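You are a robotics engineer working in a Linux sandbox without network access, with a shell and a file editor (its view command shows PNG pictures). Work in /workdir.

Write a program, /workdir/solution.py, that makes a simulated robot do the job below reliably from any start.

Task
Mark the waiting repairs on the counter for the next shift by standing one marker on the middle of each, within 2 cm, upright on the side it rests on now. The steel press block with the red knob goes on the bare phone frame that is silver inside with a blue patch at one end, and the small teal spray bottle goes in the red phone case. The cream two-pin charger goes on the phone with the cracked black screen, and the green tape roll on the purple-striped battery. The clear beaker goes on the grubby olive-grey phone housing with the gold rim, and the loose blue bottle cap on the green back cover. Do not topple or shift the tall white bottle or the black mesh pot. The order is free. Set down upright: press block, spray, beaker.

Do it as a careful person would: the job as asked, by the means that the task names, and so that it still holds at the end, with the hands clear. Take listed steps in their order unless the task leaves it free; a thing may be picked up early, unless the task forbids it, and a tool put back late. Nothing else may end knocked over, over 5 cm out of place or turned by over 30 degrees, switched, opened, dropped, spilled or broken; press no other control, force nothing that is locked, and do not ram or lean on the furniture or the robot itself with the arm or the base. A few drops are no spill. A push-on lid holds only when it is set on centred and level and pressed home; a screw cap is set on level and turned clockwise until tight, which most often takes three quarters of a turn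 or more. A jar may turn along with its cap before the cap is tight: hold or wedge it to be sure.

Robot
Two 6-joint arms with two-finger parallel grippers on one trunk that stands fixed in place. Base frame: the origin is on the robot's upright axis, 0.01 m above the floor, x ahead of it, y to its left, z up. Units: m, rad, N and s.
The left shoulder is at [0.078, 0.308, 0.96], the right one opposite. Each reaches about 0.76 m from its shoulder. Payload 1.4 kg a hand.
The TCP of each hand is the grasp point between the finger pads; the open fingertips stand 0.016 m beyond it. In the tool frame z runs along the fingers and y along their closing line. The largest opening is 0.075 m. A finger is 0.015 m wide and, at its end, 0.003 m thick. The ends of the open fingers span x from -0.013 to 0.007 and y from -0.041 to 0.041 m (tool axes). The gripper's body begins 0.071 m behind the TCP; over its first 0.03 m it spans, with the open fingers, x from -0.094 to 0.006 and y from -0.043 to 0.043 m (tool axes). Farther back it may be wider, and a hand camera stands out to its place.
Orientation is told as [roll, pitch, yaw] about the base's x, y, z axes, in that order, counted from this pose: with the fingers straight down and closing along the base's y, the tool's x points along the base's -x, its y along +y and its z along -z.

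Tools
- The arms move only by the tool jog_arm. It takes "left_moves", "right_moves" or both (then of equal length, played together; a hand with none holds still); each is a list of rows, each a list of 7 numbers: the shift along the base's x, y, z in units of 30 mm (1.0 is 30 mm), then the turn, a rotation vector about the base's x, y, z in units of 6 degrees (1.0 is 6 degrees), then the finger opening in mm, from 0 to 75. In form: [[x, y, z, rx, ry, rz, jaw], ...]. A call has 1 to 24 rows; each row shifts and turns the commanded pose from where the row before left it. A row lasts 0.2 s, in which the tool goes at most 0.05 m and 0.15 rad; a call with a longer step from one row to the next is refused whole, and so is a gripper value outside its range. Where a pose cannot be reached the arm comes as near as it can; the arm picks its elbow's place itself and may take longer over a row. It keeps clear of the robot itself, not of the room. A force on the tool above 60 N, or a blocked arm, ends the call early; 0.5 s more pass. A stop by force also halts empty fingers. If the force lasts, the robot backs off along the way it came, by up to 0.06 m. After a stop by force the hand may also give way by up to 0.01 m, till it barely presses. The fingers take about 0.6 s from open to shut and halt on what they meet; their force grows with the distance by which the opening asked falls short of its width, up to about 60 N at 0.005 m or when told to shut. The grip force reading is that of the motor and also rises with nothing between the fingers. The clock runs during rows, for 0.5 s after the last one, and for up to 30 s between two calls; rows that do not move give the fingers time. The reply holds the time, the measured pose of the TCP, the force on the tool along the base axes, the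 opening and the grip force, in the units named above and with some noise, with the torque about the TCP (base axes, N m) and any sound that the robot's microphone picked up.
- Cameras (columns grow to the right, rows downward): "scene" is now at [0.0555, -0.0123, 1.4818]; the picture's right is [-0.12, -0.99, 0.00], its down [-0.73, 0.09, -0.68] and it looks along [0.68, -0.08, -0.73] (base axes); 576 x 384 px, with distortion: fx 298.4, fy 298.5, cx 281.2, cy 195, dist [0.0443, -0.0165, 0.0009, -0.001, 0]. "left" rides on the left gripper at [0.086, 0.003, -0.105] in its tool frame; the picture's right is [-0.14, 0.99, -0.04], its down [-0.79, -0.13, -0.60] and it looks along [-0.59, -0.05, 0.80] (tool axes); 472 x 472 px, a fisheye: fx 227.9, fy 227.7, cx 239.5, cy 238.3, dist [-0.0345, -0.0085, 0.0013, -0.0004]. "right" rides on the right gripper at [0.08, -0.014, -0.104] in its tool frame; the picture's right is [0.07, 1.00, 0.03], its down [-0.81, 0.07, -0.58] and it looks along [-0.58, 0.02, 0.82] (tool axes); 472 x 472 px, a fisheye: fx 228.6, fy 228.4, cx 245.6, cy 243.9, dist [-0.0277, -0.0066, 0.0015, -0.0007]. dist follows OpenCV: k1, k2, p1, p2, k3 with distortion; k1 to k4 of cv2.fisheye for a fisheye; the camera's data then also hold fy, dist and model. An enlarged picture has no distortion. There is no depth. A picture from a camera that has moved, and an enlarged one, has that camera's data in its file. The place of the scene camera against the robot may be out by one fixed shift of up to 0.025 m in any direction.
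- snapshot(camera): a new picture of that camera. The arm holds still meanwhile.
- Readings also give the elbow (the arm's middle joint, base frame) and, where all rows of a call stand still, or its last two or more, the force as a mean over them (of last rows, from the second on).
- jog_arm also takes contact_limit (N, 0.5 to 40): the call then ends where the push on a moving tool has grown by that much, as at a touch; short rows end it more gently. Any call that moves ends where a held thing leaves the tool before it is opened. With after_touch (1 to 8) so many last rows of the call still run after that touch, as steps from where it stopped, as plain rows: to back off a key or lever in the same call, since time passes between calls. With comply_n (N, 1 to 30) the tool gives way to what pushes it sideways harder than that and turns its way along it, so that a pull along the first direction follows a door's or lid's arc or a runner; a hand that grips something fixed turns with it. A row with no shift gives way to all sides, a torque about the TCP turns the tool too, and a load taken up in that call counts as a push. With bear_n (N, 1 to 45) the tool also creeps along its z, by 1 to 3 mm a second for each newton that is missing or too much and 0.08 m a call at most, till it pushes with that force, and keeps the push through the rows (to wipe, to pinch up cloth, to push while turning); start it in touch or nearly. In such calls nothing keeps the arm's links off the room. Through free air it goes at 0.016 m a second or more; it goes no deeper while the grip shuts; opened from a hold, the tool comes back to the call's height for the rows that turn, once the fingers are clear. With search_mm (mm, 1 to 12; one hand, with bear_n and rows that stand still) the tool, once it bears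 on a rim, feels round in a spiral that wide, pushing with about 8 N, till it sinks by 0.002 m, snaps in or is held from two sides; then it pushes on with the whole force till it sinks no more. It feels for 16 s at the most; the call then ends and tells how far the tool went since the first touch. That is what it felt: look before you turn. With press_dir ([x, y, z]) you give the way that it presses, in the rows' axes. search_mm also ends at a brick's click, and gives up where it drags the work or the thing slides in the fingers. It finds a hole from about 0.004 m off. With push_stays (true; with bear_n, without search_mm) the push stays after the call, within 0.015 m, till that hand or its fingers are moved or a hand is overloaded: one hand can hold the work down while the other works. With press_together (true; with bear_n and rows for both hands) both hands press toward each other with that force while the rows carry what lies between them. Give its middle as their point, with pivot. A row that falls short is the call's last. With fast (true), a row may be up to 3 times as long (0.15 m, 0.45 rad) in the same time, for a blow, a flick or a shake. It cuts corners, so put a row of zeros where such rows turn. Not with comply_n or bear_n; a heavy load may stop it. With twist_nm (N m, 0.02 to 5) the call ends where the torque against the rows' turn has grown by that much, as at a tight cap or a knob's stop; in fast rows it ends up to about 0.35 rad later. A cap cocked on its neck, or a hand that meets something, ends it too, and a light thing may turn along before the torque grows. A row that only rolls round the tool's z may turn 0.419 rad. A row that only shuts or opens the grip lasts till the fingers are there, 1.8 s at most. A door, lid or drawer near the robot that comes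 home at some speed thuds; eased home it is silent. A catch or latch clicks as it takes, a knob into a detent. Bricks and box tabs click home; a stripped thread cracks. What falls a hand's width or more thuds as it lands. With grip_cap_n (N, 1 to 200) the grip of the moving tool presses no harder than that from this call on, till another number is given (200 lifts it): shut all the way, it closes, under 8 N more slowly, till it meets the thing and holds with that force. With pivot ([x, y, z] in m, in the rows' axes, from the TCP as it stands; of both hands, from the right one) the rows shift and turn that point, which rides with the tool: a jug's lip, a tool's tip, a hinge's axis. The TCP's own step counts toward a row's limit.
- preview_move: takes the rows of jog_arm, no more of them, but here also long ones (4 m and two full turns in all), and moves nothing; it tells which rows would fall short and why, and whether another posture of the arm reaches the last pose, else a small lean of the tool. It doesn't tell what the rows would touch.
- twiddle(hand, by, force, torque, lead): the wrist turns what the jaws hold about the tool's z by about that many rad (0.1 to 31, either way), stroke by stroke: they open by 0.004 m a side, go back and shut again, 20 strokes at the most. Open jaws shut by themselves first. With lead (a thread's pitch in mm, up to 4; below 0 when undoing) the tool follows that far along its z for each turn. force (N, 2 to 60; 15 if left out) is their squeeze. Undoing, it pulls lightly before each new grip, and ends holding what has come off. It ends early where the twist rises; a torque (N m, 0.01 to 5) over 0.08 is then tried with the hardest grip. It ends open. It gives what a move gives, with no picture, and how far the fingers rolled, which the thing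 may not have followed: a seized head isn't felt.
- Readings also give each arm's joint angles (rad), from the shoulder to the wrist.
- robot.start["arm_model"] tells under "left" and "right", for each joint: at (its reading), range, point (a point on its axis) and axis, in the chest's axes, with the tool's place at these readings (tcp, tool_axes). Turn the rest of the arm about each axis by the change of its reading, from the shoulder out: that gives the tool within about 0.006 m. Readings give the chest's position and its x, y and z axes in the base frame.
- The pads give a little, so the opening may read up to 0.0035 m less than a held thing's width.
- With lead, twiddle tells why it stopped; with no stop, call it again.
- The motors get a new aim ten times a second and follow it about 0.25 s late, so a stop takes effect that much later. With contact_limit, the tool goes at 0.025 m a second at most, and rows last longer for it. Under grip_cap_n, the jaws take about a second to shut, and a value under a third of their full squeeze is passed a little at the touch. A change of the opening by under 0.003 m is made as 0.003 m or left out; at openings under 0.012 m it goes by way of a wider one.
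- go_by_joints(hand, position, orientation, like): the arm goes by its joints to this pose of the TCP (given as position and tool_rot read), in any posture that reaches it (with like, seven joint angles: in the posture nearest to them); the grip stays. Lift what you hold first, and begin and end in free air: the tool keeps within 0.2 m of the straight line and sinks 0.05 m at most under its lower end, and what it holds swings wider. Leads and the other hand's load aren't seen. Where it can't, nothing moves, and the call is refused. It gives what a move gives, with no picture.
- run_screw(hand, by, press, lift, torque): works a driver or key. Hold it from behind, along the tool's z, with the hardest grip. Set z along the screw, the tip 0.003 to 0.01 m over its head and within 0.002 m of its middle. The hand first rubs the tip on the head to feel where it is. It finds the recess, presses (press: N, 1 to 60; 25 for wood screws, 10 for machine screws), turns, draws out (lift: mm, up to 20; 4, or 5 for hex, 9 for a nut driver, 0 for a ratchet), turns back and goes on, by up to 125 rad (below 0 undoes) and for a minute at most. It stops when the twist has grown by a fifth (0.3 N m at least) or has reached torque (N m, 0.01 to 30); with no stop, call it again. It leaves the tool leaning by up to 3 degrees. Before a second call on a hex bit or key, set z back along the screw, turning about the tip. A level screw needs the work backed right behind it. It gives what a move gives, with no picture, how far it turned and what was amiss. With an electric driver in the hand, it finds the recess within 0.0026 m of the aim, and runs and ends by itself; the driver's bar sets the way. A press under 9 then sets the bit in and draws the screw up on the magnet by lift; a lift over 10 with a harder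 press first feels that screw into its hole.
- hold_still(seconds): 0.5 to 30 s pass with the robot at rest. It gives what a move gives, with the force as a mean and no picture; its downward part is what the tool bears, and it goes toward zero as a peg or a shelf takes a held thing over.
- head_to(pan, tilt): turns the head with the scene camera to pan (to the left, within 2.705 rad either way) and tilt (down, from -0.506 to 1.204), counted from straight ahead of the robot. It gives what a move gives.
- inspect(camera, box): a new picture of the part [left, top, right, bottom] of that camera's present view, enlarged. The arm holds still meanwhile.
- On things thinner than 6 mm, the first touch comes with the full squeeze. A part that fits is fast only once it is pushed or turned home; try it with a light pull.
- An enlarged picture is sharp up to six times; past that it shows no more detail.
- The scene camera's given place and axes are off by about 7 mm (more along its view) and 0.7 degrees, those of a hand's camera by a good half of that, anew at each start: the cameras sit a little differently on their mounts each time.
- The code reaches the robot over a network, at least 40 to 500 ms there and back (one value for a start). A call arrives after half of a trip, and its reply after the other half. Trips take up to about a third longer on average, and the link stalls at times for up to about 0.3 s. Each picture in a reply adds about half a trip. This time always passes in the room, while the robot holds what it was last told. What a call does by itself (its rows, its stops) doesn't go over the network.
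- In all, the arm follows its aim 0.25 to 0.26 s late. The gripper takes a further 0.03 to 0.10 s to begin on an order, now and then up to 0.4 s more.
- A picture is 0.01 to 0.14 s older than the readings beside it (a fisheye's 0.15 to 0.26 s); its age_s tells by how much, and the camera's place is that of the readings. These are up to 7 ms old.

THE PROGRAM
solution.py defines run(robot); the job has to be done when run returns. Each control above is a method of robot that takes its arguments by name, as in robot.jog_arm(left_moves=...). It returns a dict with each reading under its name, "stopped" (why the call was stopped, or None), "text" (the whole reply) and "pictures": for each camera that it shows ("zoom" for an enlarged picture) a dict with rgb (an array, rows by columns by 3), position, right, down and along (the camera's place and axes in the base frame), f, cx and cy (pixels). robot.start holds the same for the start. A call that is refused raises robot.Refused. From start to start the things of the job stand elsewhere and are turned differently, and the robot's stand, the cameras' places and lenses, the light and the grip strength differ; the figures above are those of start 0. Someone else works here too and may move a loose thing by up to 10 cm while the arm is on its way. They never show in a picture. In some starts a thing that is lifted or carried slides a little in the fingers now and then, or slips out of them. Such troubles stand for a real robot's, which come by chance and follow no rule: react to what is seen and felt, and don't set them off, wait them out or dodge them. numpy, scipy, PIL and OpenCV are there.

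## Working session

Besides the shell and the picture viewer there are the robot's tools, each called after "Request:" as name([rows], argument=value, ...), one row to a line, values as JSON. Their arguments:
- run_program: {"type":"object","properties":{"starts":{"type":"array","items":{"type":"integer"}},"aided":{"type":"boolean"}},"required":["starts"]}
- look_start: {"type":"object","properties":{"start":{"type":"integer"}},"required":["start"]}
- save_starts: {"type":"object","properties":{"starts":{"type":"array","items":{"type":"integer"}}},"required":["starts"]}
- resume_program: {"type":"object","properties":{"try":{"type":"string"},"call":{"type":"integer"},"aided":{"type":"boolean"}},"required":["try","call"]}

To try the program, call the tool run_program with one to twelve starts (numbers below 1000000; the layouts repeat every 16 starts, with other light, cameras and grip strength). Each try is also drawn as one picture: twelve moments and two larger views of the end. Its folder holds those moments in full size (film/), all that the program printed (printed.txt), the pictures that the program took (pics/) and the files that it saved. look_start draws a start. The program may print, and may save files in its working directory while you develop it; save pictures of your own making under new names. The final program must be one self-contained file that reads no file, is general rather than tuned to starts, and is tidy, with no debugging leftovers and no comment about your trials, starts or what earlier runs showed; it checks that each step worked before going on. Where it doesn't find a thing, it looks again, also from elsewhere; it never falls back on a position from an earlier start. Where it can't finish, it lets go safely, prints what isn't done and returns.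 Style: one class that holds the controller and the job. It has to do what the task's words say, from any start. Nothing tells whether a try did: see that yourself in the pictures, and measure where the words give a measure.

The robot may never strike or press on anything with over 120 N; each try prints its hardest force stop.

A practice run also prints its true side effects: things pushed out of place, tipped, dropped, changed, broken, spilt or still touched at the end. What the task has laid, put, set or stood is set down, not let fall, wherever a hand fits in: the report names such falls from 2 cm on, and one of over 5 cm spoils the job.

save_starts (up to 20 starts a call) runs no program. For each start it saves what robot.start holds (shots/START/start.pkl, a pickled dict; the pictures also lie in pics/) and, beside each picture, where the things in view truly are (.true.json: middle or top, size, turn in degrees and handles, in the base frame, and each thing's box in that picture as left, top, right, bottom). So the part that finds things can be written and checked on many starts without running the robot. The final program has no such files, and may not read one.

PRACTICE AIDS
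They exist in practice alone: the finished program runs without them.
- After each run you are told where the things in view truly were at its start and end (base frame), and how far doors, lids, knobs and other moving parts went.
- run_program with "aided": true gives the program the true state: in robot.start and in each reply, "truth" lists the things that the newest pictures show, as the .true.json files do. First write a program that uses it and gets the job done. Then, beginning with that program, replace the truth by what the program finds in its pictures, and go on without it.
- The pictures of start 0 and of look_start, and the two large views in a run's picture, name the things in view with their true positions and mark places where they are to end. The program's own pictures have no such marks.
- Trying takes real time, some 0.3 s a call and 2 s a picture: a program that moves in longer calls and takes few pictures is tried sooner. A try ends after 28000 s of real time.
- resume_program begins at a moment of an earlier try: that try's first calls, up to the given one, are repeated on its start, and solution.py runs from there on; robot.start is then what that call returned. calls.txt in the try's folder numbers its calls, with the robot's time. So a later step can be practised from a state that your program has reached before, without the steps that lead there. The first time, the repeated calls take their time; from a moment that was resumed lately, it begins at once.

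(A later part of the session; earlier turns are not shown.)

View /workdir/dev/v.png

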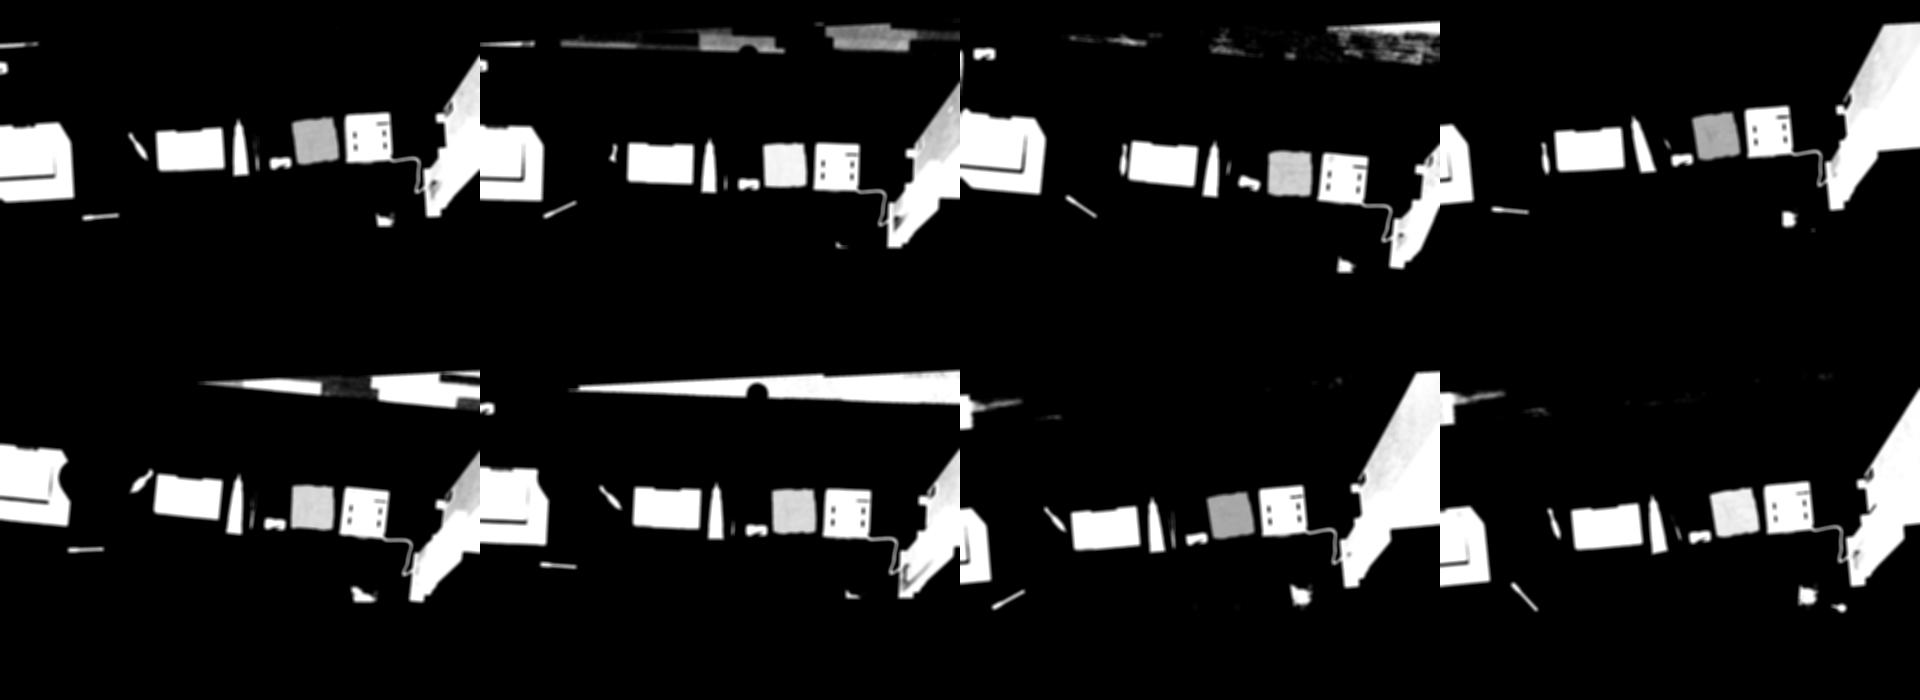

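Request:
run_program(starts=[1,5,9,10,11,12,13,14,15,20], aided=true)

```text
start 1: the program crashed; ended at 57 s after 32 calls; force stops 0; side effects: beaker is still touched; picture: runs/010_start1/film.png
truly, at the start (base frame, m): display press block middle [0.616, 0.128, 0.825], turned -103.0 degrees; blue phone frame middle [0.709, 0.13, 0.803], turned 8.0 degrees; water bottle cap middle [0.587, -0.264, 0.808], turned -64.0 degrees; phone back cover middle [0.604, -0.365, 0.803], turned -82.0 degrees; insulating tape middle [0.737, -0.383, 0.809], turned 74.0 degrees; purple-striped phone battery middle [0.761, -0.215, 0.802], turned 0.0 degrees; phone charger middle [0.533, -0.27, 0.812], turned -91.0 degrees; cracked phone middle [0.579, -0.066, 0.804], turned -91.0 degrees; screen cleaner spray middle [0.567, 0.021, 0.861], turned 31.0 degrees; phone case middle [0.722, -0.06, 0.805], turned 5.0 degrees; lab beaker middle [0.523, 0.172, 0.847], turned -115.0 degrees; old phone housing middle [0.541, 0.315, 0.803], turned -96.0 degrees; distilled water bottle middle [0.897, -0.107, 0.887], turned -47.0 degrees; pen pot middle [0.782, 0.349, 0.85], turned 153.0 degrees; square brass spacer middle [0.163, 0.587, 0.802], turned -7.0 degrees; display flex cable middle [0.234, 0.638, 0.8], turned -87.0 degrees
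truly, at the end (base frame, m): display press block middle [0.616, 0.128, 0.825], turned -103.0 degrees; blue phone frame middle [0.709, 0.13, 0.803], turned 8.0 degrees; water bottle cap middle [0.587, -0.264, 0.808], turned -64.0 degrees; phone back cover middle [0.604, -0.365, 0.803], turned -82.0 degrees; insulating tape middle [0.737, -0.383, 0.809], turned 74.0 degrees; purple-striped phone battery middle [0.761, -0.215, 0.802], turned 0.0 degrees; phone charger middle [0.533, -0.27, 0.812], turned -91.0 degrees; cracked phone middle [0.579, -0.066, 0.804], turned -91.0 degrees; screen cleaner spray middle [0.567, 0.021, 0.861], turned 31.0 degrees; phone case middle [0.722, -0.06, 0.805], turned 5.0 degrees; lab beaker middle [0.522, 0.173, 0.863], turned -115.0 degrees; old phone housing middle [0.541, 0.315, 0.803], turned -96.0 degrees; distilled water bottle middle [0.897, -0.107, 0.887], turned -47.0 degrees; pen pot middle [0.782, 0.349, 0.85], turned 153.0 degrees; spray button middle [0.567, 0.021, 0.935], slid to -0.0 (shut 0.0, open 0.005); cream-backed phone display middle [0.551, 0.14, 0.71], turned -63.0 degrees
truly, parts that move: spray button slides from 0 (shut) to 5 (open) mm: -0 at the start, -0 to -0 on the way, -0 at the end
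Traceback (most recent call last):
  File "solution.py", line 1389, in run
    try: _run(_Tap(robot))
         ~~~~^^^^^^^^^^^^^
  File "solution.py", line 1297, in run
    RepairMarker(robot).work()
    ~~~~~~~~~~~~~~~~~~~~~~~~^^
  File "solution.py", line 1344, in g
    r = f(*a, **k)
  File "solution.py", line 1291, in work
    self.worked(self.mark_repairs)
    ~~~~~~~~~~~^^^^^^^^^^^^^^^^^^^
  File "solution.py", line 1242, in worked
    step()
    ~~~~^^
  File "solution.py", line 1344, in g
    r = f(*a, **k)
  File "solution.py", line 1288, in mark_repairs
    self.bring(plan.arm, plan.name)
    ~~~~~~~~~~^^^^^^^^^^^^^^^^^^^^^
  File "solution.py", line 1252, in bring
    self.worked(lambda: self.deliver(arm, JOBS[name]), name)
    ~~~~~~~~~~~^^^^^^^^^^^^^^^^^^^^^^^^^^^^^^^^^^^^^^^^^^^^^
  File "solution.py", line 1242, in worked
    step()
    ~~~~^^
  File "solution.py", line 1252, in <lambda>
    self.worked(lambda: self.deliver(arm, JOBS[name]), name)
                        ~~~~~~~~~~~~^^^^^^^^^^^^^^^^^
  File "solution.py", line 1344, in g
    r = f(*a, **k)
  File "solution.py", line 1196, in deliver
    view = self.look(arm, target)
  File "solution.py", line 1344, in g
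    r = f(*a, **k)
  File "solution.py", line 1092, in look
    self.check_load(arm, view)
    ~~~~~~~~~~~~~~~^^^^^^^^^^^
  File "solution.py", line 1344, in g
    r = f(*a, **k)
  File "solution.py", line 1110, in check_load
    motion, support = align(view, outline(view, load, weight=grip.clearness), pad,
                                                             ^^^^^^^^^^^^^^
AttributeError: 'types.SimpleNamespace' object has no attribute 'clearness'

start 5: the program crashed; ended at 58 s after 31 calls; force stops 0; side effects: beaker is still touched; picture: runs/010_start5/film.png
truly, at the start (base frame, m): display press block middle [0.616, 0.144, 0.827], turned 101.0 degrees; blue phone frame middle [0.746, 0.185, 0.806], turned -10.0 degrees; water bottle cap middle [0.532, -0.206, 0.81], turned -65.0 degrees; phone back cover middle [0.534, -0.29, 0.805], turned -77.0 degrees; insulating tape middle [0.693, -0.314, 0.812], turned -89.0 degrees; purple-striped phone battery middle [0.715, -0.19, 0.805], turned 86.0 degrees; phone charger middle [0.451, -0.238, 0.814], turned -112.0 degrees; cracked phone middle [0.559, -0.004, 0.806], turned -100.0 degrees; screen cleaner spray middle [0.518, 0.099, 0.864], turned 142.0 degrees; phone case middle [0.701, -0.033, 0.807], turned 2.0 degrees; lab beaker middle [0.53, 0.171, 0.85], turned -175.0 degrees; old phone housing middle [0.59, 0.328, 0.806], turned -4.0 degrees; distilled water bottle middle [0.851, -0.085, 0.89], turned -169.0 degrees; pen pot middle [0.809, 0.428, 0.85], turned -64.0 degrees; square brass spacer middle [0.264, 0.709, 0.805], turned -16.0 degrees; spray button middle [0.518, 0.099, 0.937], slid to -0.0 (shut 0.0, open 0.005)
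truly, at the end (base frame, m): display press block middle [0.616, 0.144, 0.827], turned 101.0 degrees; blue phone frame middle [0.746, 0.185, 0.806], turned -10.0 degrees; water bottle cap middle [0.532, -0.206, 0.81], turned -65.0 degrees; phone back cover middle [0.534, -0.29, 0.805], turned -77.0 degrees; insulating tape middle [0.693, -0.314, 0.812], turned -89.0 degrees; purple-striped phone battery middle [0.715, -0.19, 0.805], turned 86.0 degrees; phone charger middle [0.451, -0.238, 0.814], turned -112.0 degrees; cracked phone middle [0.559, -0.004, 0.806], turned -100.0 degrees; screen cleaner spray middle [0.518, 0.099, 0.864], turned 142.0 degrees; phone case middle [0.701, -0.033, 0.807], turned 2.0 degrees; lab beaker middle [0.527, 0.17, 0.88], turned -177.0 degrees; old phone housing middle [0.59, 0.328, 0.806], turned -4.0 degrees; distilled water bottle middle [0.851, -0.085, 0.89], turned -169.0 degrees; pen pot middle [0.809, 0.428, 0.85], turned -64.0 degrees; spray button middle [0.518, 0.099, 0.937], slid to -0.0 (shut 0.0, open 0.005); cream-backed phone display middle [0.574, 0.204, 0.712], turned -73.0 degrees
truly, parts that move: spray button slides from 0 (shut) to 5 (open) mm: -0 at the start, -0 to -0 on the way, -0 at the end
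Traceback (most recent call last):
  File "solution.py", line 1389, in run
    try: _run(_Tap(robot))
         ~~~~^^^^^^^^^^^^^
  File "solution.py", line 1297, in run
    RepairMarker(robot).work()
    ~~~~~~~~~~~~~~~~~~~~~~~~^^
  File "solution.py", line 1344, in g
    r = f(*a, **k)
  File "solution.py", line 1291, in work
    self.worked(self.mark_repairs)
    ~~~~~~~~~~~^^^^^^^^^^^^^^^^^^^
  File "solution.py", line 1242, in worked
    step()
    ~~~~^^
  File "solution.py", line 1344, in g
    r = f(*a, **k)
  File "solution.py", line 1288, in mark_repairs
    self.bring(plan.arm, plan.name)
    ~~~~~~~~~~^^^^^^^^^^^^^^^^^^^^^
  File "solution.py", line 1252, in bring
    self.worked(lambda: self.deliver(arm, JOBS[name]), name)
    ~~~~~~~~~~~^^^^^^^^^^^^^^^^^^^^^^^^^^^^^^^^^^^^^^^^^^^^^
  File "solution.py", line 1242, in worked
    step()
    ~~~~^^
  File "solution.py", line 1252, in <lambda>
    self.worked(lambda: self.deliver(arm, JOBS[name]), name)
                        ~~~~~~~~~~~~^^^^^^^^^^^^^^^^^
  File "solution.py", line 1344, in g
    r = f(*a, **k)
  File "solution.py", line 1196, in deliver
    view = self.look(arm, target)
  File "solution.py", line 1344, in g
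    r = f(*a, **k)
  File "solution.py", line 1092, in look
    self.check_load(arm, view)
    ~~~~~~~~~~~~~~~^^^^^^^^^^^
  File "solution.py", line 1344, in g
    r = f(*a, **k)
  File "solution.py", line 1110, in check_load
    motion, support = align(view, outline(view, load, weight=grip.clearness), pad,
                                                             ^^^^^^^^^^^^^^
AttributeError: 'types.SimpleNamespace' object has no attribute 'clearness'

start 9: the program crashed; ended at 56 s after 33 calls; force stops 0; side effects: beaker is still touched; picture: runs/010_start9/film.png
truly, at the start (base frame, m): display press block middle [0.548, 0.124, 0.832], turned 96.0 degrees; blue phone frame middle [0.646, 0.147, 0.811], turned 169.0 degrees; water bottle cap middle [0.523, -0.268, 0.815], turned -50.0 degrees; phone back cover middle [0.532, -0.353, 0.81], turned -92.0 degrees; insulating tape middle [0.672, -0.34, 0.817], turned 164.0 degrees; purple-striped phone battery middle [0.679, -0.225, 0.809], turned 84.0 degrees; phone charger middle [0.436, -0.268, 0.819], turned -86.0 degrees; cracked phone middle [0.519, -0.058, 0.811], turned -95.0 degrees; screen cleaner spray middle [0.476, 0.05, 0.869], turned 17.0 degrees; phone case middle [0.66, -0.067, 0.812], turned 0.0 degrees; lab beaker middle [0.464, 0.14, 0.855], turned -73.0 degrees; old phone housing middle [0.475, 0.29, 0.811], turned 178.0 degrees; distilled water bottle middle [0.839, -0.11, 0.895], turned -130.0 degrees; pen pot middle [0.74, 0.352, 0.853], turned 28.0 degrees; camera module middle [0.478, -0.189, 0.822], turned -20.0 degrees; spray button middle [0.476, 0.05, 0.942], slid to -0.0 (shut 0.0, open 0.005)
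truly, at the end (base frame, m): display press block middle [0.548, 0.124, 0.832], turned 96.0 degrees; blue phone frame middle [0.646, 0.147, 0.811], turned 169.0 degrees; water bottle cap middle [0.523, -0.268, 0.815], turned -50.0 degrees; phone back cover middle [0.532, -0.353, 0.81], turned -92.0 degrees; insulating tape middle [0.672, -0.34, 0.817], turned 164.0 degrees; purple-striped phone battery middle [0.679, -0.225, 0.809], turned 84.0 degrees; phone charger middle [0.436, -0.268, 0.819], turned -86.0 degrees; cracked phone middle [0.519, -0.058, 0.811], turned -95.0 degrees; screen cleaner spray middle [0.476, 0.05, 0.869], turned 17.0 degrees; phone case middle [0.66, -0.067, 0.812], turned 0.0 degrees; lab beaker middle [0.464, 0.139, 0.886], turned -72.0 degrees; old phone housing middle [0.475, 0.29, 0.811], turned 178.0 degrees; distilled water bottle middle [0.839, -0.11, 0.895], turned -130.0 degrees; pen pot middle [0.74, 0.352, 0.853], turned 28.0 degrees; spray button middle [0.476, 0.05, 0.942], slid to -0.0 (shut 0.0, open 0.005); cream-backed phone display middle [0.5, 0.146, 0.717], turned -66.0 degrees
truly, parts that move: spray button slides from 0 (shut) to 5 (open) mm: -0 at the start, -0 to -0 on the way, -0 at the end
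Traceback (most recent call last):
  File "solution.py", line 1389, in run
    try: _run(_Tap(robot))
         ~~~~^^^^^^^^^^^^^
  File "solution.py", line 1297, in run
    RepairMarker(robot).work()
    ~~~~~~~~~~~~~~~~~~~~~~~~^^
  File "solution.py", line 1344, in g
    r = f(*a, **k)
  File "solution.py", line 1291, in work
    self.worked(self.mark_repairs)
    ~~~~~~~~~~~^^^^^^^^^^^^^^^^^^^
  File "solution.py", line 1242, in worked
    step()
    ~~~~^^
  File "solution.py", line 1344, in g
    r = f(*a, **k)
  File "solution.py", line 1288, in mark_repairs
    self.bring(plan.arm, plan.name)
    ~~~~~~~~~~^^^^^^^^^^^^^^^^^^^^^
  File "solution.py", line 1252, in bring
    self.worked(lambda: self.deliver(arm, JOBS[name]), name)
    ~~~~~~~~~~~^^^^^^^^^^^^^^^^^^^^^^^^^^^^^^^^^^^^^^^^^^^^^
  File "solution.py", line 1242, in worked
    step()
    ~~~~^^
  File "solution.py", line 1252, in <lambda>
    self.worked(lambda: self.deliver(arm, JOBS[name]), name)
                        ~~~~~~~~~~~~^^^^^^^^^^^^^^^^^
  File "solution.py", line 1344, in g
    r = f(*a, **k)
  File "solution.py", line 1196, in deliver
    view = self.look(arm, target)
  File "solution.py", line 1344, in g
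    r = f(*a, **k)
  File "solution.py", line 1092, in look
    self.check_load(arm, view)
    ~~~~~~~~~~~~~~~^^^^^^^^^^^
  File "solution.py", line 1344, in g
    r = f(*a, **k)
  File "solution.py", line 1110, in check_load
    motion, support = align(view, outline(view, load, weight=grip.clearness), pad,
                                                             ^^^^^^^^^^^^^^
AttributeError: 'types.SimpleNamespace' object has no attribute 'clearness'

start 10: the program crashed; ended at 61 s after 33 calls; force stops 0; side effects: beaker is still touched; picture: runs/010_start10/film.png
truly, at the start (base frame, m): display press block middle [0.54, 0.224, 0.825], turned -111.0 degrees; blue phone frame middle [0.631, 0.214, 0.803], turned 7.0 degrees; water bottle cap middle [0.514, -0.173, 0.808], turned -72.0 degrees; phone back cover middle [0.525, -0.259, 0.803], turned -83.0 degrees; insulating tape middle [0.663, -0.29, 0.809], turned -80.0 degrees; purple-striped phone battery middle [0.676, -0.12, 0.802], turned 5.0 degrees; phone charger middle [0.443, -0.179, 0.812], turned -85.0 degrees; cracked phone middle [0.503, 0.035, 0.804], turned -90.0 degrees; screen cleaner spray middle [0.438, 0.135, 0.861], turned 30.0 degrees; phone case middle [0.644, 0.031, 0.805], turned 3.0 degrees; lab beaker middle [0.428, 0.272, 0.847], turned -160.0 degrees; old phone housing middle [0.439, 0.42, 0.803], turned -73.0 degrees; distilled water bottle middle [0.811, -0.005, 0.887], turned -61.0 degrees; pen pot middle [0.612, 0.365, 0.85], turned -177.0 degrees; spray button middle [0.438, 0.135, 0.935], slid to -0.0 (shut 0.0, open 0.005); phone back cover middle [0.516, -0.08, 0.814], turned 90.0 degrees
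truly, at the end (base frame, m): display press block middle [0.54, 0.224, 0.825], turned -111.0 degrees; blue phone frame middle [0.631, 0.214, 0.803], turned 7.0 degrees; water bottle cap middle [0.514, -0.173, 0.808], turned -72.0 degrees; phone back cover middle [0.525, -0.259, 0.803], turned -83.0 degrees; insulating tape middle [0.663, -0.29, 0.809], turned -80.0 degrees; purple-striped phone battery middle [0.676, -0.12, 0.802], turned 5.0 degrees; phone charger middle [0.443, -0.179, 0.812], turned -85.0 degrees; cracked phone middle [0.503, 0.035, 0.804], turned -90.0 degrees; screen cleaner spray middle [0.438, 0.135, 0.861], turned 30.0 degrees; phone case middle [0.644, 0.031, 0.805], turned 3.0 degrees; lab beaker middle [0.429, 0.27, 0.878], turned -161.0 degrees; old phone housing middle [0.439, 0.42, 0.803], turned -73.0 degrees; distilled water bottle middle [0.811, -0.005, 0.887], turned -61.0 degrees; pen pot middle [0.612, 0.365, 0.85], turned -177.0 degrees; spray button middle [0.438, 0.135, 0.935], slid to -0.0 (shut 0.0, open 0.005); cream-backed phone display middle [0.474, 0.236, 0.71], turned -64.0 degrees
truly, parts that move: spray button slides from 0 (shut) to 5 (open) mm: -0 at the start, -0 to -0 on the way, -0 at the end
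Traceback (most recent call last):
  File "solution.py", line 1389, in run
    try: _run(_Tap(robot))
         ~~~~^^^^^^^^^^^^^
  File "solution.py", line 1297, in run
    RepairMarker(robot).work()
    ~~~~~~~~~~~~~~~~~~~~~~~~^^
  File "solution.py", line 1344, in g
    r = f(*a, **k)
  File "solution.py", line 1291, in work
    self.worked(self.mark_repairs)
    ~~~~~~~~~~~^^^^^^^^^^^^^^^^^^^
  File "solution.py", line 1242, in worked
    step()
    ~~~~^^
  File "solution.py", line 1344, in g
    r = f(*a, **k)
  File "solution.py", line 1288, in mark_repairs
    self.bring(plan.arm, plan.name)
    ~~~~~~~~~~^^^^^^^^^^^^^^^^^^^^^
  File "solution.py", line 1252, in bring
    self.worked(lambda: self.deliver(arm, JOBS[name]), name)
    ~~~~~~~~~~~^^^^^^^^^^^^^^^^^^^^^^^^^^^^^^^^^^^^^^^^^^^^^
  File "solution.py", line 1242, in worked
    step()
    ~~~~^^
  File "solution.py", line 1252, in <lambda>
    self.worked(lambda: self.deliver(arm, JOBS[name]), name)
                        ~~~~~~~~~~~~^^^^^^^^^^^^^^^^^
  File "solution.py", line 1344, in g
    r = f(*a, **k)
  File "solution.py", line 1196, in deliver
    view = self.look(arm, target)
  File "solution.py", line 1344, in g
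    r = f(*a, **k)
  File "solution.py", line 1092, in look
    self.check_load(arm, view)
    ~~~~~~~~~~~~~~~^^^^^^^^^^^
  File "solution.py", line 1344, in g
    r = f(*a, **k)
  File "solution.py", line 1110, in check_load
    motion, support = align(view, outline(view, load, weight=grip.clearness), pad,
                                                             ^^^^^^^^^^^^^^
AttributeError: 'types.SimpleNamespace' object has no attribute 'clearness'

start 11: the program crashed; ended at 62 s after 32 calls; force stops 0; side effects: beaker is still touched; picture: runs/010_start11/film.png
truly, at the start (base frame, m): display press block middle [0.561, 0.087, 0.824], turned -10.0 degrees; blue phone frame middle [0.657, 0.115, 0.803], turned 2.0 degrees; water bottle cap middle [0.524, -0.268, 0.807], turned -35.0 degrees; phone back cover middle [0.526, -0.365, 0.802], turned -76.0 degrees; insulating tape middle [0.657, -0.374, 0.809], turned 159.0 degrees; purple-striped phone battery middle [0.689, -0.225, 0.802], turned 16.0 degrees; phone charger middle [0.466, -0.272, 0.811], turned -85.0 degrees; cracked phone middle [0.517, -0.057, 0.804], turned -92.0 degrees; screen cleaner spray middle [0.478, 0.027, 0.861], turned 29.0 degrees; phone case middle [0.662, -0.08, 0.804], turned 9.0 degrees; lab beaker middle [0.458, 0.111, 0.847], turned -66.0 degrees; old phone housing middle [0.56, 0.261, 0.803], turned 84.0 degrees; distilled water bottle middle [0.85, -0.12, 0.887], turned 55.0 degrees; pen pot middle [0.586, 0.369, 0.846], turned -123.0 degrees; spray button middle [0.478, 0.027, 0.934], slid to -0.0 (shut 0.0, open 0.005); square brass spacer middle [0.139, 0.606, 0.802], turned -10.0 degrees
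truly, at the end (base frame, m): display press block middle [0.561, 0.087, 0.824], turned -10.0 degrees; blue phone frame middle [0.657, 0.115, 0.803], turned 2.0 degrees; water bottle cap middle [0.524, -0.268, 0.807], turned -35.0 degrees; phone back cover middle [0.526, -0.365, 0.802], turned -76.0 degrees; insulating tape middle [0.657, -0.374, 0.809], turned 159.0 degrees; purple-striped phone battery middle [0.689, -0.225, 0.802], turned 16.0 degrees; phone charger middle [0.466, -0.272, 0.811], turned -85.0 degrees; cracked phone middle [0.517, -0.057, 0.804], turned -92.0 degrees; screen cleaner spray middle [0.478, 0.027, 0.861], turned 29.0 degrees; phone case middle [0.662, -0.08, 0.804], turned 9.0 degrees; lab beaker middle [0.461, 0.109, 0.877], turned -72.0 degrees; old phone housing middle [0.56, 0.261, 0.803], turned 84.0 degrees; distilled water bottle middle [0.85, -0.12, 0.887], turned 55.0 degrees; pen pot middle [0.586, 0.369, 0.846], turned -123.0 degrees; spray button middle [0.478, 0.027, 0.934], slid to -0.0 (shut 0.0, open 0.005); red glue tube middle [0.494, 0.033, 0.717], turned 97.0 degrees
truly, parts that move: spray button slides from 0 (shut) to 5 (open) mm: -0 at the start, -0 to -0 on the way, -0 at the end
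Traceback (most recent call last):
  File "solution.py", line 1389, in run
    try: _run(_Tap(robot))
         ~~~~^^^^^^^^^^^^^
  File "solution.py", line 1297, in run
    RepairMarker(robot).work()
    ~~~~~~~~~~~~~~~~~~~~~~~~^^
  File "solution.py", line 1344, in g
    r = f(*a, **k)
  File "solution.py", line 1291, in work
    self.worked(self.mark_repairs)
    ~~~~~~~~~~~^^^^^^^^^^^^^^^^^^^
  File "solution.py", line 1242, in worked
    step()
    ~~~~^^
  File "solution.py", line 1344, in g
    r = f(*a, **k)
  File "solution.py", line 1288, in mark_repairs
    self.bring(plan.arm, plan.name)
    ~~~~~~~~~~^^^^^^^^^^^^^^^^^^^^^
  File "solution.py", line 1252, in bring
    self.worked(lambda: self.deliver(arm, JOBS[name]), name)
    ~~~~~~~~~~~^^^^^^^^^^^^^^^^^^^^^^^^^^^^^^^^^^^^^^^^^^^^^
  File "solution.py", line 1242, in worked
    step()
    ~~~~^^
  File "solution.py", line 1252, in <lambda>
    self.worked(lambda: self.deliver(arm, JOBS[name]), name)
                        ~~~~~~~~~~~~^^^^^^^^^^^^^^^^^
  File "solution.py", line 1344, in g
    r = f(*a, **k)
  File "solution.py", line 1196, in deliver
    view = self.look(arm, target)
  File "solution.py", line 1344, in g
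    r = f(*a, **k)
  File "solution.py", line 1092, in look
    self.check_load(arm, view)
    ~~~~~~~~~~~~~~~^^^^^^^^^^^
  File "solution.py", line 1344, in g
    r = f(*a, **k)
  File "solution.py", line 1110, in check_load
    motion, support = align(view, outline(view, load, weight=grip.clearness), pad,
                                                             ^^^^^^^^^^^^^^
AttributeError: 'types.SimpleNamespace' object has no attribute 'clearness'

start 12: the program crashed; ended at 65 s after 33 calls; force stops 0; side effects: beaker is still touched; picture: runs/010_start12/film.png
truly, at the start (base frame, m): display press block middle [0.571, 0.137, 0.82], turned -93.0 degrees; blue phone frame middle [0.652, 0.18, 0.799], turned 2.0 degrees; water bottle cap middle [0.502, -0.193, 0.803], turned -126.0 degrees; phone back cover middle [0.517, -0.29, 0.798], turned -95.0 degrees; insulating tape middle [0.659, -0.297, 0.805], turned 164.0 degrees; purple-striped phone battery middle [0.67, -0.156, 0.798], turned -2.0 degrees; phone charger middle [0.426, -0.208, 0.807], turned -70.0 degrees; cracked phone middle [0.497, 0.002, 0.799], turned -86.0 degrees; screen cleaner spray middle [0.505, 0.095, 0.857], turned -85.0 degrees; phone case middle [0.645, -0.004, 0.8], turned 9.0 degrees; lab beaker middle [0.451, 0.195, 0.843], turned 37.0 degrees; old phone housing middle [0.587, 0.369, 0.799], turned -103.0 degrees; distilled water bottle middle [0.838, -0.048, 0.883], turned 29.0 degrees; pen pot middle [0.79, 0.4, 0.842], turned 10.0 degrees; phone back cover middle [0.516, -0.106, 0.809], turned 86.0 degrees; flat display box middle [0.519, -0.102, 0.801], turned -93.0 degrees
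truly, at the end (base frame, m): display press block middle [0.571, 0.137, 0.82], turned -93.0 degrees; blue phone frame middle [0.652, 0.18, 0.799], turned 2.0 degrees; water bottle cap middle [0.502, -0.193, 0.803], turned -126.0 degrees; phone back cover middle [0.517, -0.29, 0.798], turned -95.0 degrees; insulating tape middle [0.659, -0.297, 0.805], turned 164.0 degrees; purple-striped phone battery middle [0.67, -0.156, 0.798], turned -2.0 degrees; phone charger middle [0.426, -0.208, 0.807], turned -70.0 degrees; cracked phone middle [0.497, 0.002, 0.799], turned -86.0 degrees; screen cleaner spray middle [0.505, 0.095, 0.857], turned -85.0 degrees; phone case middle [0.645, -0.004, 0.8], turned 9.0 degrees; lab beaker middle [0.451, 0.194, 0.872], turned 37.0 degrees; old phone housing middle [0.587, 0.369, 0.799], turned -103.0 degrees; distilled water bottle middle [0.838, -0.048, 0.883], turned 29.0 degrees; pen pot middle [0.79, 0.4, 0.842], turned 10.0 degrees; spray button middle [0.505, 0.095, 0.93], slid to -0.0 (shut 0.0, open 0.005); cream-backed phone display middle [0.495, 0.212, 0.705], turned -67.0 degrees
truly, parts that move: spray button slides from 0 (shut) to 5 (open) mm: -0 at the start, -0 to -0 on the way, -0 at the end
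Traceback (most recent call last):
  File "solution.py", line 1389, in run
    try: _run(_Tap(robot))
         ~~~~^^^^^^^^^^^^^
  File "solution.py", line 1297, in run
    RepairMarker(robot).work()
    ~~~~~~~~~~~~~~~~~~~~~~~~^^
  File "solution.py", line 1344, in g
    r = f(*a, **k)
  File "solution.py", line 1291, in work
    self.worked(self.mark_repairs)
    ~~~~~~~~~~~^^^^^^^^^^^^^^^^^^^
  File "solution.py", line 1242, in worked
    step()
    ~~~~^^
  File "solution.py", line 1344, in g
    r = f(*a, **k)
  File "solution.py", line 1288, in mark_repairs
    self.bring(plan.arm, plan.name)
    ~~~~~~~~~~^^^^^^^^^^^^^^^^^^^^^
  File "solution.py", line 1252, in bring
    self.worked(lambda: self.deliver(arm, JOBS[name]), name)
    ~~~~~~~~~~~^^^^^^^^^^^^^^^^^^^^^^^^^^^^^^^^^^^^^^^^^^^^^
  File "solution.py", line 1242, in worked
    step()
    ~~~~^^
  File "solution.py", line 1252, in <lambda>
    self.worked(lambda: self.deliver(arm, JOBS[name]), name)
                        ~~~~~~~~~~~~^^^^^^^^^^^^^^^^^
  File "solution.py", line 1344, in g
    r = f(*a, **k)
  File "solution.py", line 1196, in deliver
    view = self.look(arm, target)
  File "solution.py", line 1344, in g
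    r = f(*a, **k)
  File "solution.py", line 1092, in look
    self.check_load(arm, view)
    ~~~~~~~~~~~~~~~^^^^^^^^^^^
  File "solution.py", line 1344, in g
    r = f(*a, **k)
  File "solution.py", line 1110, in check_load
    motion, support = align(view, outline(view, load, weight=grip.clearness), pad,
                                                             ^^^^^^^^^^^^^^
AttributeError: 'types.SimpleNamespace' object has no attribute 'clearness'

start 13: the program crashed; ended at 65 s after 33 calls; force stops 0; side effects: beaker is still touched; picture: runs/010_start13/film.png
truly, at the start (base frame, m): display press block middle [0.586, 0.134, 0.83], turned 128.0 degrees; blue phone frame middle [0.688, 0.152, 0.808], turned -8.0 degrees; water bottle cap middle [0.496, -0.213, 0.813], turned -79.0 degrees; phone back cover middle [0.491, -0.312, 0.808], turned -91.0 degrees; insulating tape middle [0.623, -0.363, 0.814], turned -104.0 degrees; purple-striped phone battery middle [0.674, -0.198, 0.807], turned -20.0 degrees; phone charger middle [0.416, -0.216, 0.817], turned -102.0 degrees; cracked phone middle [0.522, -0.005, 0.809], turned -97.0 degrees; screen cleaner spray middle [0.456, 0.09, 0.866], turned 162.0 degrees; phone case middle [0.666, -0.046, 0.81], turned -4.0 degrees; lab beaker middle [0.485, 0.197, 0.852], turned -163.0 degrees; old phone housing middle [0.505, 0.294, 0.808], turned 105.0 degrees; distilled water bottle middle [0.836, -0.109, 0.892], turned 73.0 degrees; pen pot middle [0.647, 0.317, 0.857], turned 106.0 degrees; phone back cover middle [0.521, -0.126, 0.819], turned 81.0 degrees; spray button middle [0.456, 0.09, 0.94], slid to -0.0 (shut 0.0, open 0.005)
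truly, at the end (base frame, m): display press block middle [0.586, 0.134, 0.83], turned 128.0 degrees; blue phone frame middle [0.688, 0.152, 0.808], turned -8.0 degrees; water bottle cap middle [0.496, -0.213, 0.813], turned -79.0 degrees; phone back cover middle [0.491, -0.312, 0.808], turned -91.0 degrees; insulating tape middle [0.623, -0.363, 0.814], turned -104.0 degrees; purple-striped phone battery middle [0.674, -0.198, 0.807], turned -20.0 degrees; phone charger middle [0.416, -0.216, 0.817], turned -102.0 degrees; cracked phone middle [0.522, -0.005, 0.809], turned -97.0 degrees; screen cleaner spray middle [0.456, 0.09, 0.866], turned 162.0 degrees; phone case middle [0.666, -0.046, 0.81], turned -4.0 degrees; lab beaker middle [0.486, 0.195, 0.883], turned -163.0 degrees; old phone housing middle [0.505, 0.294, 0.808], turned 105.0 degrees; distilled water bottle middle [0.836, -0.109, 0.892], turned 73.0 degrees; pen pot middle [0.647, 0.317, 0.857], turned 106.0 degrees; spray button middle [0.456, 0.09, 0.94], slid to -0.0 (shut 0.0, open 0.005); cream-backed phone display middle [0.528, 0.193, 0.715], turned -72.0 degrees
truly, parts that move: spray button slides from 0 (shut) to 5 (open) mm: -0 at the start, -0 to -0 on the way, -0 at the end
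Traceback (most recent call last):
  File "solution.py", line 1389, in run
    try: _run(_Tap(robot))
         ~~~~^^^^^^^^^^^^^
  File "solution.py", line 1297, in run
    RepairMarker(robot).work()
    ~~~~~~~~~~~~~~~~~~~~~~~~^^
  File "solution.py", line 1344, in g
    r = f(*a, **k)
  File "solution.py", line 1291, in work
    self.worked(self.mark_repairs)
    ~~~~~~~~~~~^^^^^^^^^^^^^^^^^^^
  File "solution.py", line 1242, in worked
    step()
    ~~~~^^
  File "solution.py", line 1344, in g
    r = f(*a, **k)
  File "solution.py", line 1288, in mark_repairs
    self.bring(plan.arm, plan.name)
    ~~~~~~~~~~^^^^^^^^^^^^^^^^^^^^^
  File "solution.py", line 1252, in bring
    self.worked(lambda: self.deliver(arm, JOBS[name]), name)
    ~~~~~~~~~~~^^^^^^^^^^^^^^^^^^^^^^^^^^^^^^^^^^^^^^^^^^^^^
  File "solution.py", line 1242, in worked
    step()
    ~~~~^^
  File "solution.py", line 1252, in <lambda>
    self.worked(lambda: self.deliver(arm, JOBS[name]), name)
                        ~~~~~~~~~~~~^^^^^^^^^^^^^^^^^
  File "solution.py", line 1344, in g
    r = f(*a, **k)
  File "solution.py", line 1196, in deliver
    view = self.look(arm, target)
  File "solution.py", line 1344, in g
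    r = f(*a, **k)
  File "solution.py", line 1092, in look
    self.check_load(arm, view)
    ~~~~~~~~~~~~~~~^^^^^^^^^^^
  File "solution.py", line 1344, in g
    r = f(*a, **k)
  File "solution.py", line 1110, in check_load
    motion, support = align(view, outline(view, load, weight=grip.clearness), pad,
                                                             ^^^^^^^^^^^^^^
AttributeError: 'types.SimpleNamespace' object has no attribute 'clearness'

start 14: the program crashed; ended at 50 s after 30 calls; force stops 0; side effects: beaker is still touched; picture: runs/010_start14/film.png
truly, at the start (base frame, m): display press block middle [0.542, 0.136, 0.83], turned -118.0 degrees; blue phone frame middle [0.642, 0.11, 0.809], turned -9.0 degrees; water bottle cap middle [0.467, -0.255, 0.813], turned -61.0 degrees; phone back cover middle [0.454, -0.344, 0.808], turned -92.0 degrees; insulating tape middle [0.611, -0.351, 0.814], turned -139.0 degrees; purple-striped phone battery middle [0.636, -0.222, 0.807], turned 2.0 degrees; phone charger middle [0.397, -0.261, 0.817], turned -103.0 degrees; cracked phone middle [0.469, -0.043, 0.809], turned 85.0 degrees; screen cleaner spray middle [0.437, 0.056, 0.866], turned 2.0 degrees; phone case middle [0.627, -0.076, 0.81], turned 1.0 degrees; lab beaker middle [0.446, 0.127, 0.852], turned -127.0 degrees; old phone housing middle [0.585, 0.322, 0.808], turned 178.0 degrees; distilled water bottle middle [0.771, -0.127, 0.892], turned -152.0 degrees; pen pot middle [0.743, 0.376, 0.852], turned 51.0 degrees; phone back cover middle [0.484, -0.169, 0.819], turned 83.0 degrees; flat display box middle [0.488, -0.165, 0.81], turned -96.0 degrees
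truly, at the end (base frame, m): display press block middle [0.542, 0.136, 0.83], turned -118.0 degrees; blue phone frame middle [0.642, 0.11, 0.809], turned -9.0 degrees; water bottle cap middle [0.467, -0.255, 0.813], turned -61.0 degrees; phone back cover middle [0.454, -0.344, 0.808], turned -92.0 degrees; insulating tape middle [0.611, -0.351, 0.814], turned -139.0 degrees; purple-striped phone battery middle [0.636, -0.222, 0.807], turned 2.0 degrees; phone charger middle [0.397, -0.261, 0.817], turned -103.0 degrees; cracked phone middle [0.469, -0.043, 0.809], turned 85.0 degrees; screen cleaner spray middle [0.437, 0.056, 0.866], turned 2.0 degrees; phone case middle [0.627, -0.076, 0.81], turned 1.0 degrees; lab beaker middle [0.447, 0.13, 0.884], turned -124.0 degrees; old phone housing middle [0.585, 0.322, 0.808], turned 178.0 degrees; distilled water bottle middle [0.771, -0.127, 0.892], turned -152.0 degrees; pen pot middle [0.743, 0.376, 0.852], turned 51.0 degrees; spray button middle [0.437, 0.056, 0.94], slid to -0.0 (shut 0.0, open 0.005); red glue tube middle [0.464, 0.044, 0.722], turned 92.0 degrees
truly, parts that move: spray button slides from 0 (shut) to 5 (open) mm: -0 at the start, -0 to -0 on the way, -0 at the end
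Traceback (most recent call last):
  File "solution.py", line 1389, in run
    try: _run(_Tap(robot))
         ~~~~^^^^^^^^^^^^^
  File "solution.py", line 1297, in run
    RepairMarker(robot).work()
    ~~~~~~~~~~~~~~~~~~~~~~~~^^
  File "solution.py", line 1344, in g
    r = f(*a, **k)
  File "solution.py", line 1291, in work
    self.worked(self.mark_repairs)
    ~~~~~~~~~~~^^^^^^^^^^^^^^^^^^^
  File "solution.py", line 1242, in worked
    step()
    ~~~~^^
  File "solution.py", line 1344, in g
    r = f(*a, **k)
  File "solution.py", line 1288, in mark_repairs
    self.bring(plan.arm, plan.name)
    ~~~~~~~~~~^^^^^^^^^^^^^^^^^^^^^
  File "solution.py", line 1252, in bring
    self.worked(lambda: self.deliver(arm, JOBS[name]), name)
    ~~~~~~~~~~~^^^^^^^^^^^^^^^^^^^^^^^^^^^^^^^^^^^^^^^^^^^^^
  File "solution.py", line 1242, in worked
    step()
    ~~~~^^
  File "solution.py", line 1252, in <lambda>
    self.worked(lambda: self.deliver(arm, JOBS[name]), name)
                        ~~~~~~~~~~~~^^^^^^^^^^^^^^^^^
  File "solution.py", line 1344, in g
    r = f(*a, **k)
  File "solution.py", line 1196, in deliver
    view = self.look(arm, target)
  File "solution.py", line 1344, in g
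    r = f(*a, **k)
  File "solution.py", line 1092, in look
    self.check_load(arm, view)
    ~~~~~~~~~~~~~~~^^^^^^^^^^^
  File "solution.py", line 1344, in g
    r = f(*a, **k)
  File "solution.py", line 1110, in check_load
    motion, support = align(view, outline(view, load, weight=grip.clearness), pad,
                                                             ^^^^^^^^^^^^^^
AttributeError: 'types.SimpleNamespace' object has no attribute 'clearness'

start 15: the program crashed; ended at 66 s after 32 calls; force stops 0; side effects: beaker is still touched; picture: runs/010_start15/film.png
truly, at the start (base frame, m): display press block middle [0.591, 0.197, 0.816], turned 92.0 degrees; blue phone frame middle [0.672, 0.172, 0.794], turned -9.0 degrees; water bottle cap middle [0.512, -0.207, 0.799], turned -69.0 degrees; phone back cover middle [0.509, -0.283, 0.794], turned -75.0 degrees; insulating tape middle [0.662, -0.249, 0.8], turned 36.0 degrees; purple-striped phone battery middle [0.684, -0.159, 0.793], turned -7.0 degrees; phone charger middle [0.445, -0.216, 0.803], turned -91.0 degrees; cracked phone middle [0.516, 0.008, 0.795], turned -86.0 degrees; screen cleaner spray middle [0.471, 0.093, 0.852], turned -132.0 degrees; phone case middle [0.665, -0.013, 0.796], turned -2.0 degrees; lab beaker middle [0.493, 0.193, 0.838], turned 13.0 degrees; old phone housing middle [0.48, 0.39, 0.794], turned -145.0 degrees; distilled water bottle middle [0.87, -0.06, 0.878], turned 117.0 degrees; pen pot middle [0.66, 0.327, 0.84], turned -18.0 degrees; spray button middle [0.471, 0.093, 0.926], slid to -0.0 (shut 0.0, open 0.005); square brass spacer middle [0.168, 0.687, 0.793], turned -12.0 degrees
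truly, at the end (base frame, m): display press block middle [0.591, 0.197, 0.816], turned 92.0 degrees; blue phone frame middle [0.672, 0.172, 0.794], turned -9.0 degrees; water bottle cap middle [0.512, -0.207, 0.799], turned -69.0 degrees; phone back cover middle [0.509, -0.283, 0.794], turned -75.0 degrees; insulating tape middle [0.662, -0.249, 0.8], turned 36.0 degrees; purple-striped phone battery middle [0.684, -0.159, 0.793], turned -7.0 degrees; phone charger middle [0.445, -0.216, 0.803], turned -91.0 degrees; cracked phone middle [0.516, 0.008, 0.795], turned -86.0 degrees; screen cleaner spray middle [0.471, 0.093, 0.852], turned -132.0 degrees; phone case middle [0.665, -0.013, 0.796], turned -2.0 degrees; lab beaker middle [0.495, 0.193, 0.871], turned 16.0 degrees; old phone housing middle [0.48, 0.39, 0.794], turned -145.0 degrees; distilled water bottle middle [0.87, -0.06, 0.878], turned 117.0 degrees; pen pot middle [0.66, 0.327, 0.84], turned -18.0 degrees; spray button middle [0.471, 0.093, 0.926], slid to -0.0 (shut 0.0, open 0.005); cream-backed phone display middle [0.513, 0.206, 0.701], turned -68.0 degrees
truly, parts that move: spray button slides from 0 (shut) to 5 (open) mm: -0 at the start, -0 to -0 on the way, -0 at the end
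Traceback (most recent call last):
  File "solution.py", line 1389, in run
    try: _run(_Tap(robot))
         ~~~~^^^^^^^^^^^^^
  File "solution.py", line 1297, in run
    RepairMarker(robot).work()
    ~~~~~~~~~~~~~~~~~~~~~~~~^^
  File "solution.py", line 1344, in g
    r = f(*a, **k)
  File "solution.py", line 1291, in work
    self.worked(self.mark_repairs)
    ~~~~~~~~~~~^^^^^^^^^^^^^^^^^^^
  File "solution.py", line 1242, in worked
    step()
    ~~~~^^
  File "solution.py", line 1344, in g
    r = f(*a, **k)
  File "solution.py", line 1288, in mark_repairs
    self.bring(plan.arm, plan.name)
    ~~~~~~~~~~^^^^^^^^^^^^^^^^^^^^^
  File "solution.py", line 1252, in bring
    self.worked(lambda: self.deliver(arm, JOBS[name]), name)
    ~~~~~~~~~~~^^^^^^^^^^^^^^^^^^^^^^^^^^^^^^^^^^^^^^^^^^^^^
  File "solution.py", line 1242, in worked
    step()
    ~~~~^^
  File "solution.py", line 1252, in <lambda>
    self.worked(lambda: self.deliver(arm, JOBS[name]), name)
                        ~~~~~~~~~~~~^^^^^^^^^^^^^^^^^
  File "solution.py", line 1344, in g
    r = f(*a, **k)
  File "solution.py", line 1196, in deliver
    view = self.look(arm, target)
  File "solution.py", line 1344, in g
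    r = f(*a, **k)
  File "solution.py", line 1092, in look
    self.check_load(arm, view)
    ~~~~~~~~~~~~~~~^^^^^^^^^^^
  File "solution.py", line 1344, in g
    r = f(*a, **k)
  File "solution.py", line 1110, in check_load
    motion, support = align(view, outline(view, load, weight=grip.clearness), pad,
                                                             ^^^^^^^^^^^^^^
AttributeError: 'types.SimpleNamespace' object has no attribute 'clearness'

start 20: the program crashed; ended at 68 s after 32 calls; force stops 0; side effects: beaker is still touched; picture: runs/010_start20/film.png
truly, at the start (base frame, m): display press block middle [0.573, 0.249, 0.825], turned -67.0 degrees; blue phone frame middle [0.707, 0.247, 0.803], turned 3.0 degrees; water bottle cap middle [0.578, -0.16, 0.808], turned -49.0 degrees; phone back cover middle [0.595, -0.26, 0.803], turned -91.0 degrees; insulating tape middle [0.744, -0.22, 0.809], turned 28.0 degrees; purple-striped phone battery middle [0.738, -0.097, 0.802], turned 6.0 degrees; phone charger middle [0.516, -0.165, 0.812], turned -79.0 degrees; cracked phone middle [0.562, 0.053, 0.804], turned -76.0 degrees; screen cleaner spray middle [0.492, 0.114, 0.861], turned -9.0 degrees; phone case middle [0.708, 0.044, 0.805], turned 5.0 degrees; lab beaker middle [0.493, 0.208, 0.847], turned 86.0 degrees; old phone housing middle [0.489, 0.382, 0.803], turned 43.0 degrees; distilled water bottle middle [0.942, 0.006, 0.887], turned -138.0 degrees; pen pot middle [0.753, 0.481, 0.85], turned -67.0 degrees; spray button middle [0.492, 0.114, 0.935], slid to -0.0 (shut 0.0, open 0.005); square brass spacer middle [0.131, 0.68, 0.802], turned -5.0 degrees
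truly, at the end (base frame, m): display press block middle [0.573, 0.249, 0.825], turned -67.0 degrees; blue phone frame middle [0.707, 0.247, 0.803], turned 3.0 degrees; water bottle cap middle [0.578, -0.16, 0.808], turned -49.0 degrees; phone back cover middle [0.595, -0.26, 0.803], turned -91.0 degrees; insulating tape middle [0.744, -0.22, 0.809], turned 28.0 degrees; purple-striped phone battery middle [0.738, -0.097, 0.802], turned 6.0 degrees; phone charger middle [0.516, -0.165, 0.812], turned -79.0 degrees; cracked phone middle [0.562, 0.053, 0.804], turned -76.0 degrees; screen cleaner spray middle [0.492, 0.114, 0.861], turned -9.0 degrees; phone case middle [0.708, 0.044, 0.805], turned 5.0 degrees; lab beaker middle [0.495, 0.206, 0.879], turned 91.0 degrees; old phone housing middle [0.489, 0.382, 0.803], turned 43.0 degrees; distilled water bottle middle [0.942, 0.006, 0.887], turned -138.0 degrees; pen pot middle [0.753, 0.481, 0.85], turned -67.0 degrees; spray button middle [0.492, 0.114, 0.935], slid to -0.0 (shut 0.0, open 0.005); cream-backed phone display middle [0.532, 0.244, 0.71], turned -62.0 degrees
truly, parts that move: spray button slides from 0 (shut) to 5 (open) mm: -0 at the start, -0 to -0 on the way, -0 at the end
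Traceback (most recent call last):
  File "solution.py", line 1389, in run
    try: _run(_Tap(robot))
         ~~~~^^^^^^^^^^^^^
  File "solution.py", line 1297, in run
    RepairMarker(robot).work()
    ~~~~~~~~~~~~~~~~~~~~~~~~^^
  File "solution.py", line 1344, in g
    r = f(*a, **k)
  File "solution.py", line 1291, in work
    self.worked(self.mark_repairs)
    ~~~~~~~~~~~^^^^^^^^^^^^^^^^^^^
  File "solution.py", line 1242, in worked
    step()
    ~~~~^^
  File "solution.py", line 1344, in g
    r = f(*a, **k)
  File "solution.py", line 1288, in mark_repairs
    self.bring(plan.arm, plan.name)
    ~~~~~~~~~~^^^^^^^^^^^^^^^^^^^^^
  File "solution.py", line 1252, in bring
    self.worked(lambda: self.deliver(arm, JOBS[name]), name)
    ~~~~~~~~~~~^^^^^^^^^^^^^^^^^^^^^^^^^^^^^^^^^^^^^^^^^^^^^
  File "solution.py", line 1242, in worked
    step()
    ~~~~^^
  File "solution.py", line 1252, in <lambda>
    self.worked(lambda: self.deliver(arm, JOBS[name]), name)
                        ~~~~~~~~~~~~^^^^^^^^^^^^^^^^^
  File "solution.py", line 1344, in g
    r = f(*a, **k)
  File "solution.py", line 1196, in deliver
    view = self.look(arm, target)
  File "solution.py", line 1344, in g
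    r = f(*a, **k)
  File "solution.py", line 1092, in look
    self.check_load(arm, view)
    ~~~~~~~~~~~~~~~^^^^^^^^^^^
  File "solution.py", line 1344, in g
    r = f(*a, **k)
  File "solution.py", line 1110, in check_load
    motion, support = align(view, outline(view, load, weight=grip.clearness), pad,
                                                             ^^^^^^^^^^^^^^
AttributeError: 'types.SimpleNamespace' object has no attribute 'clearness'
```

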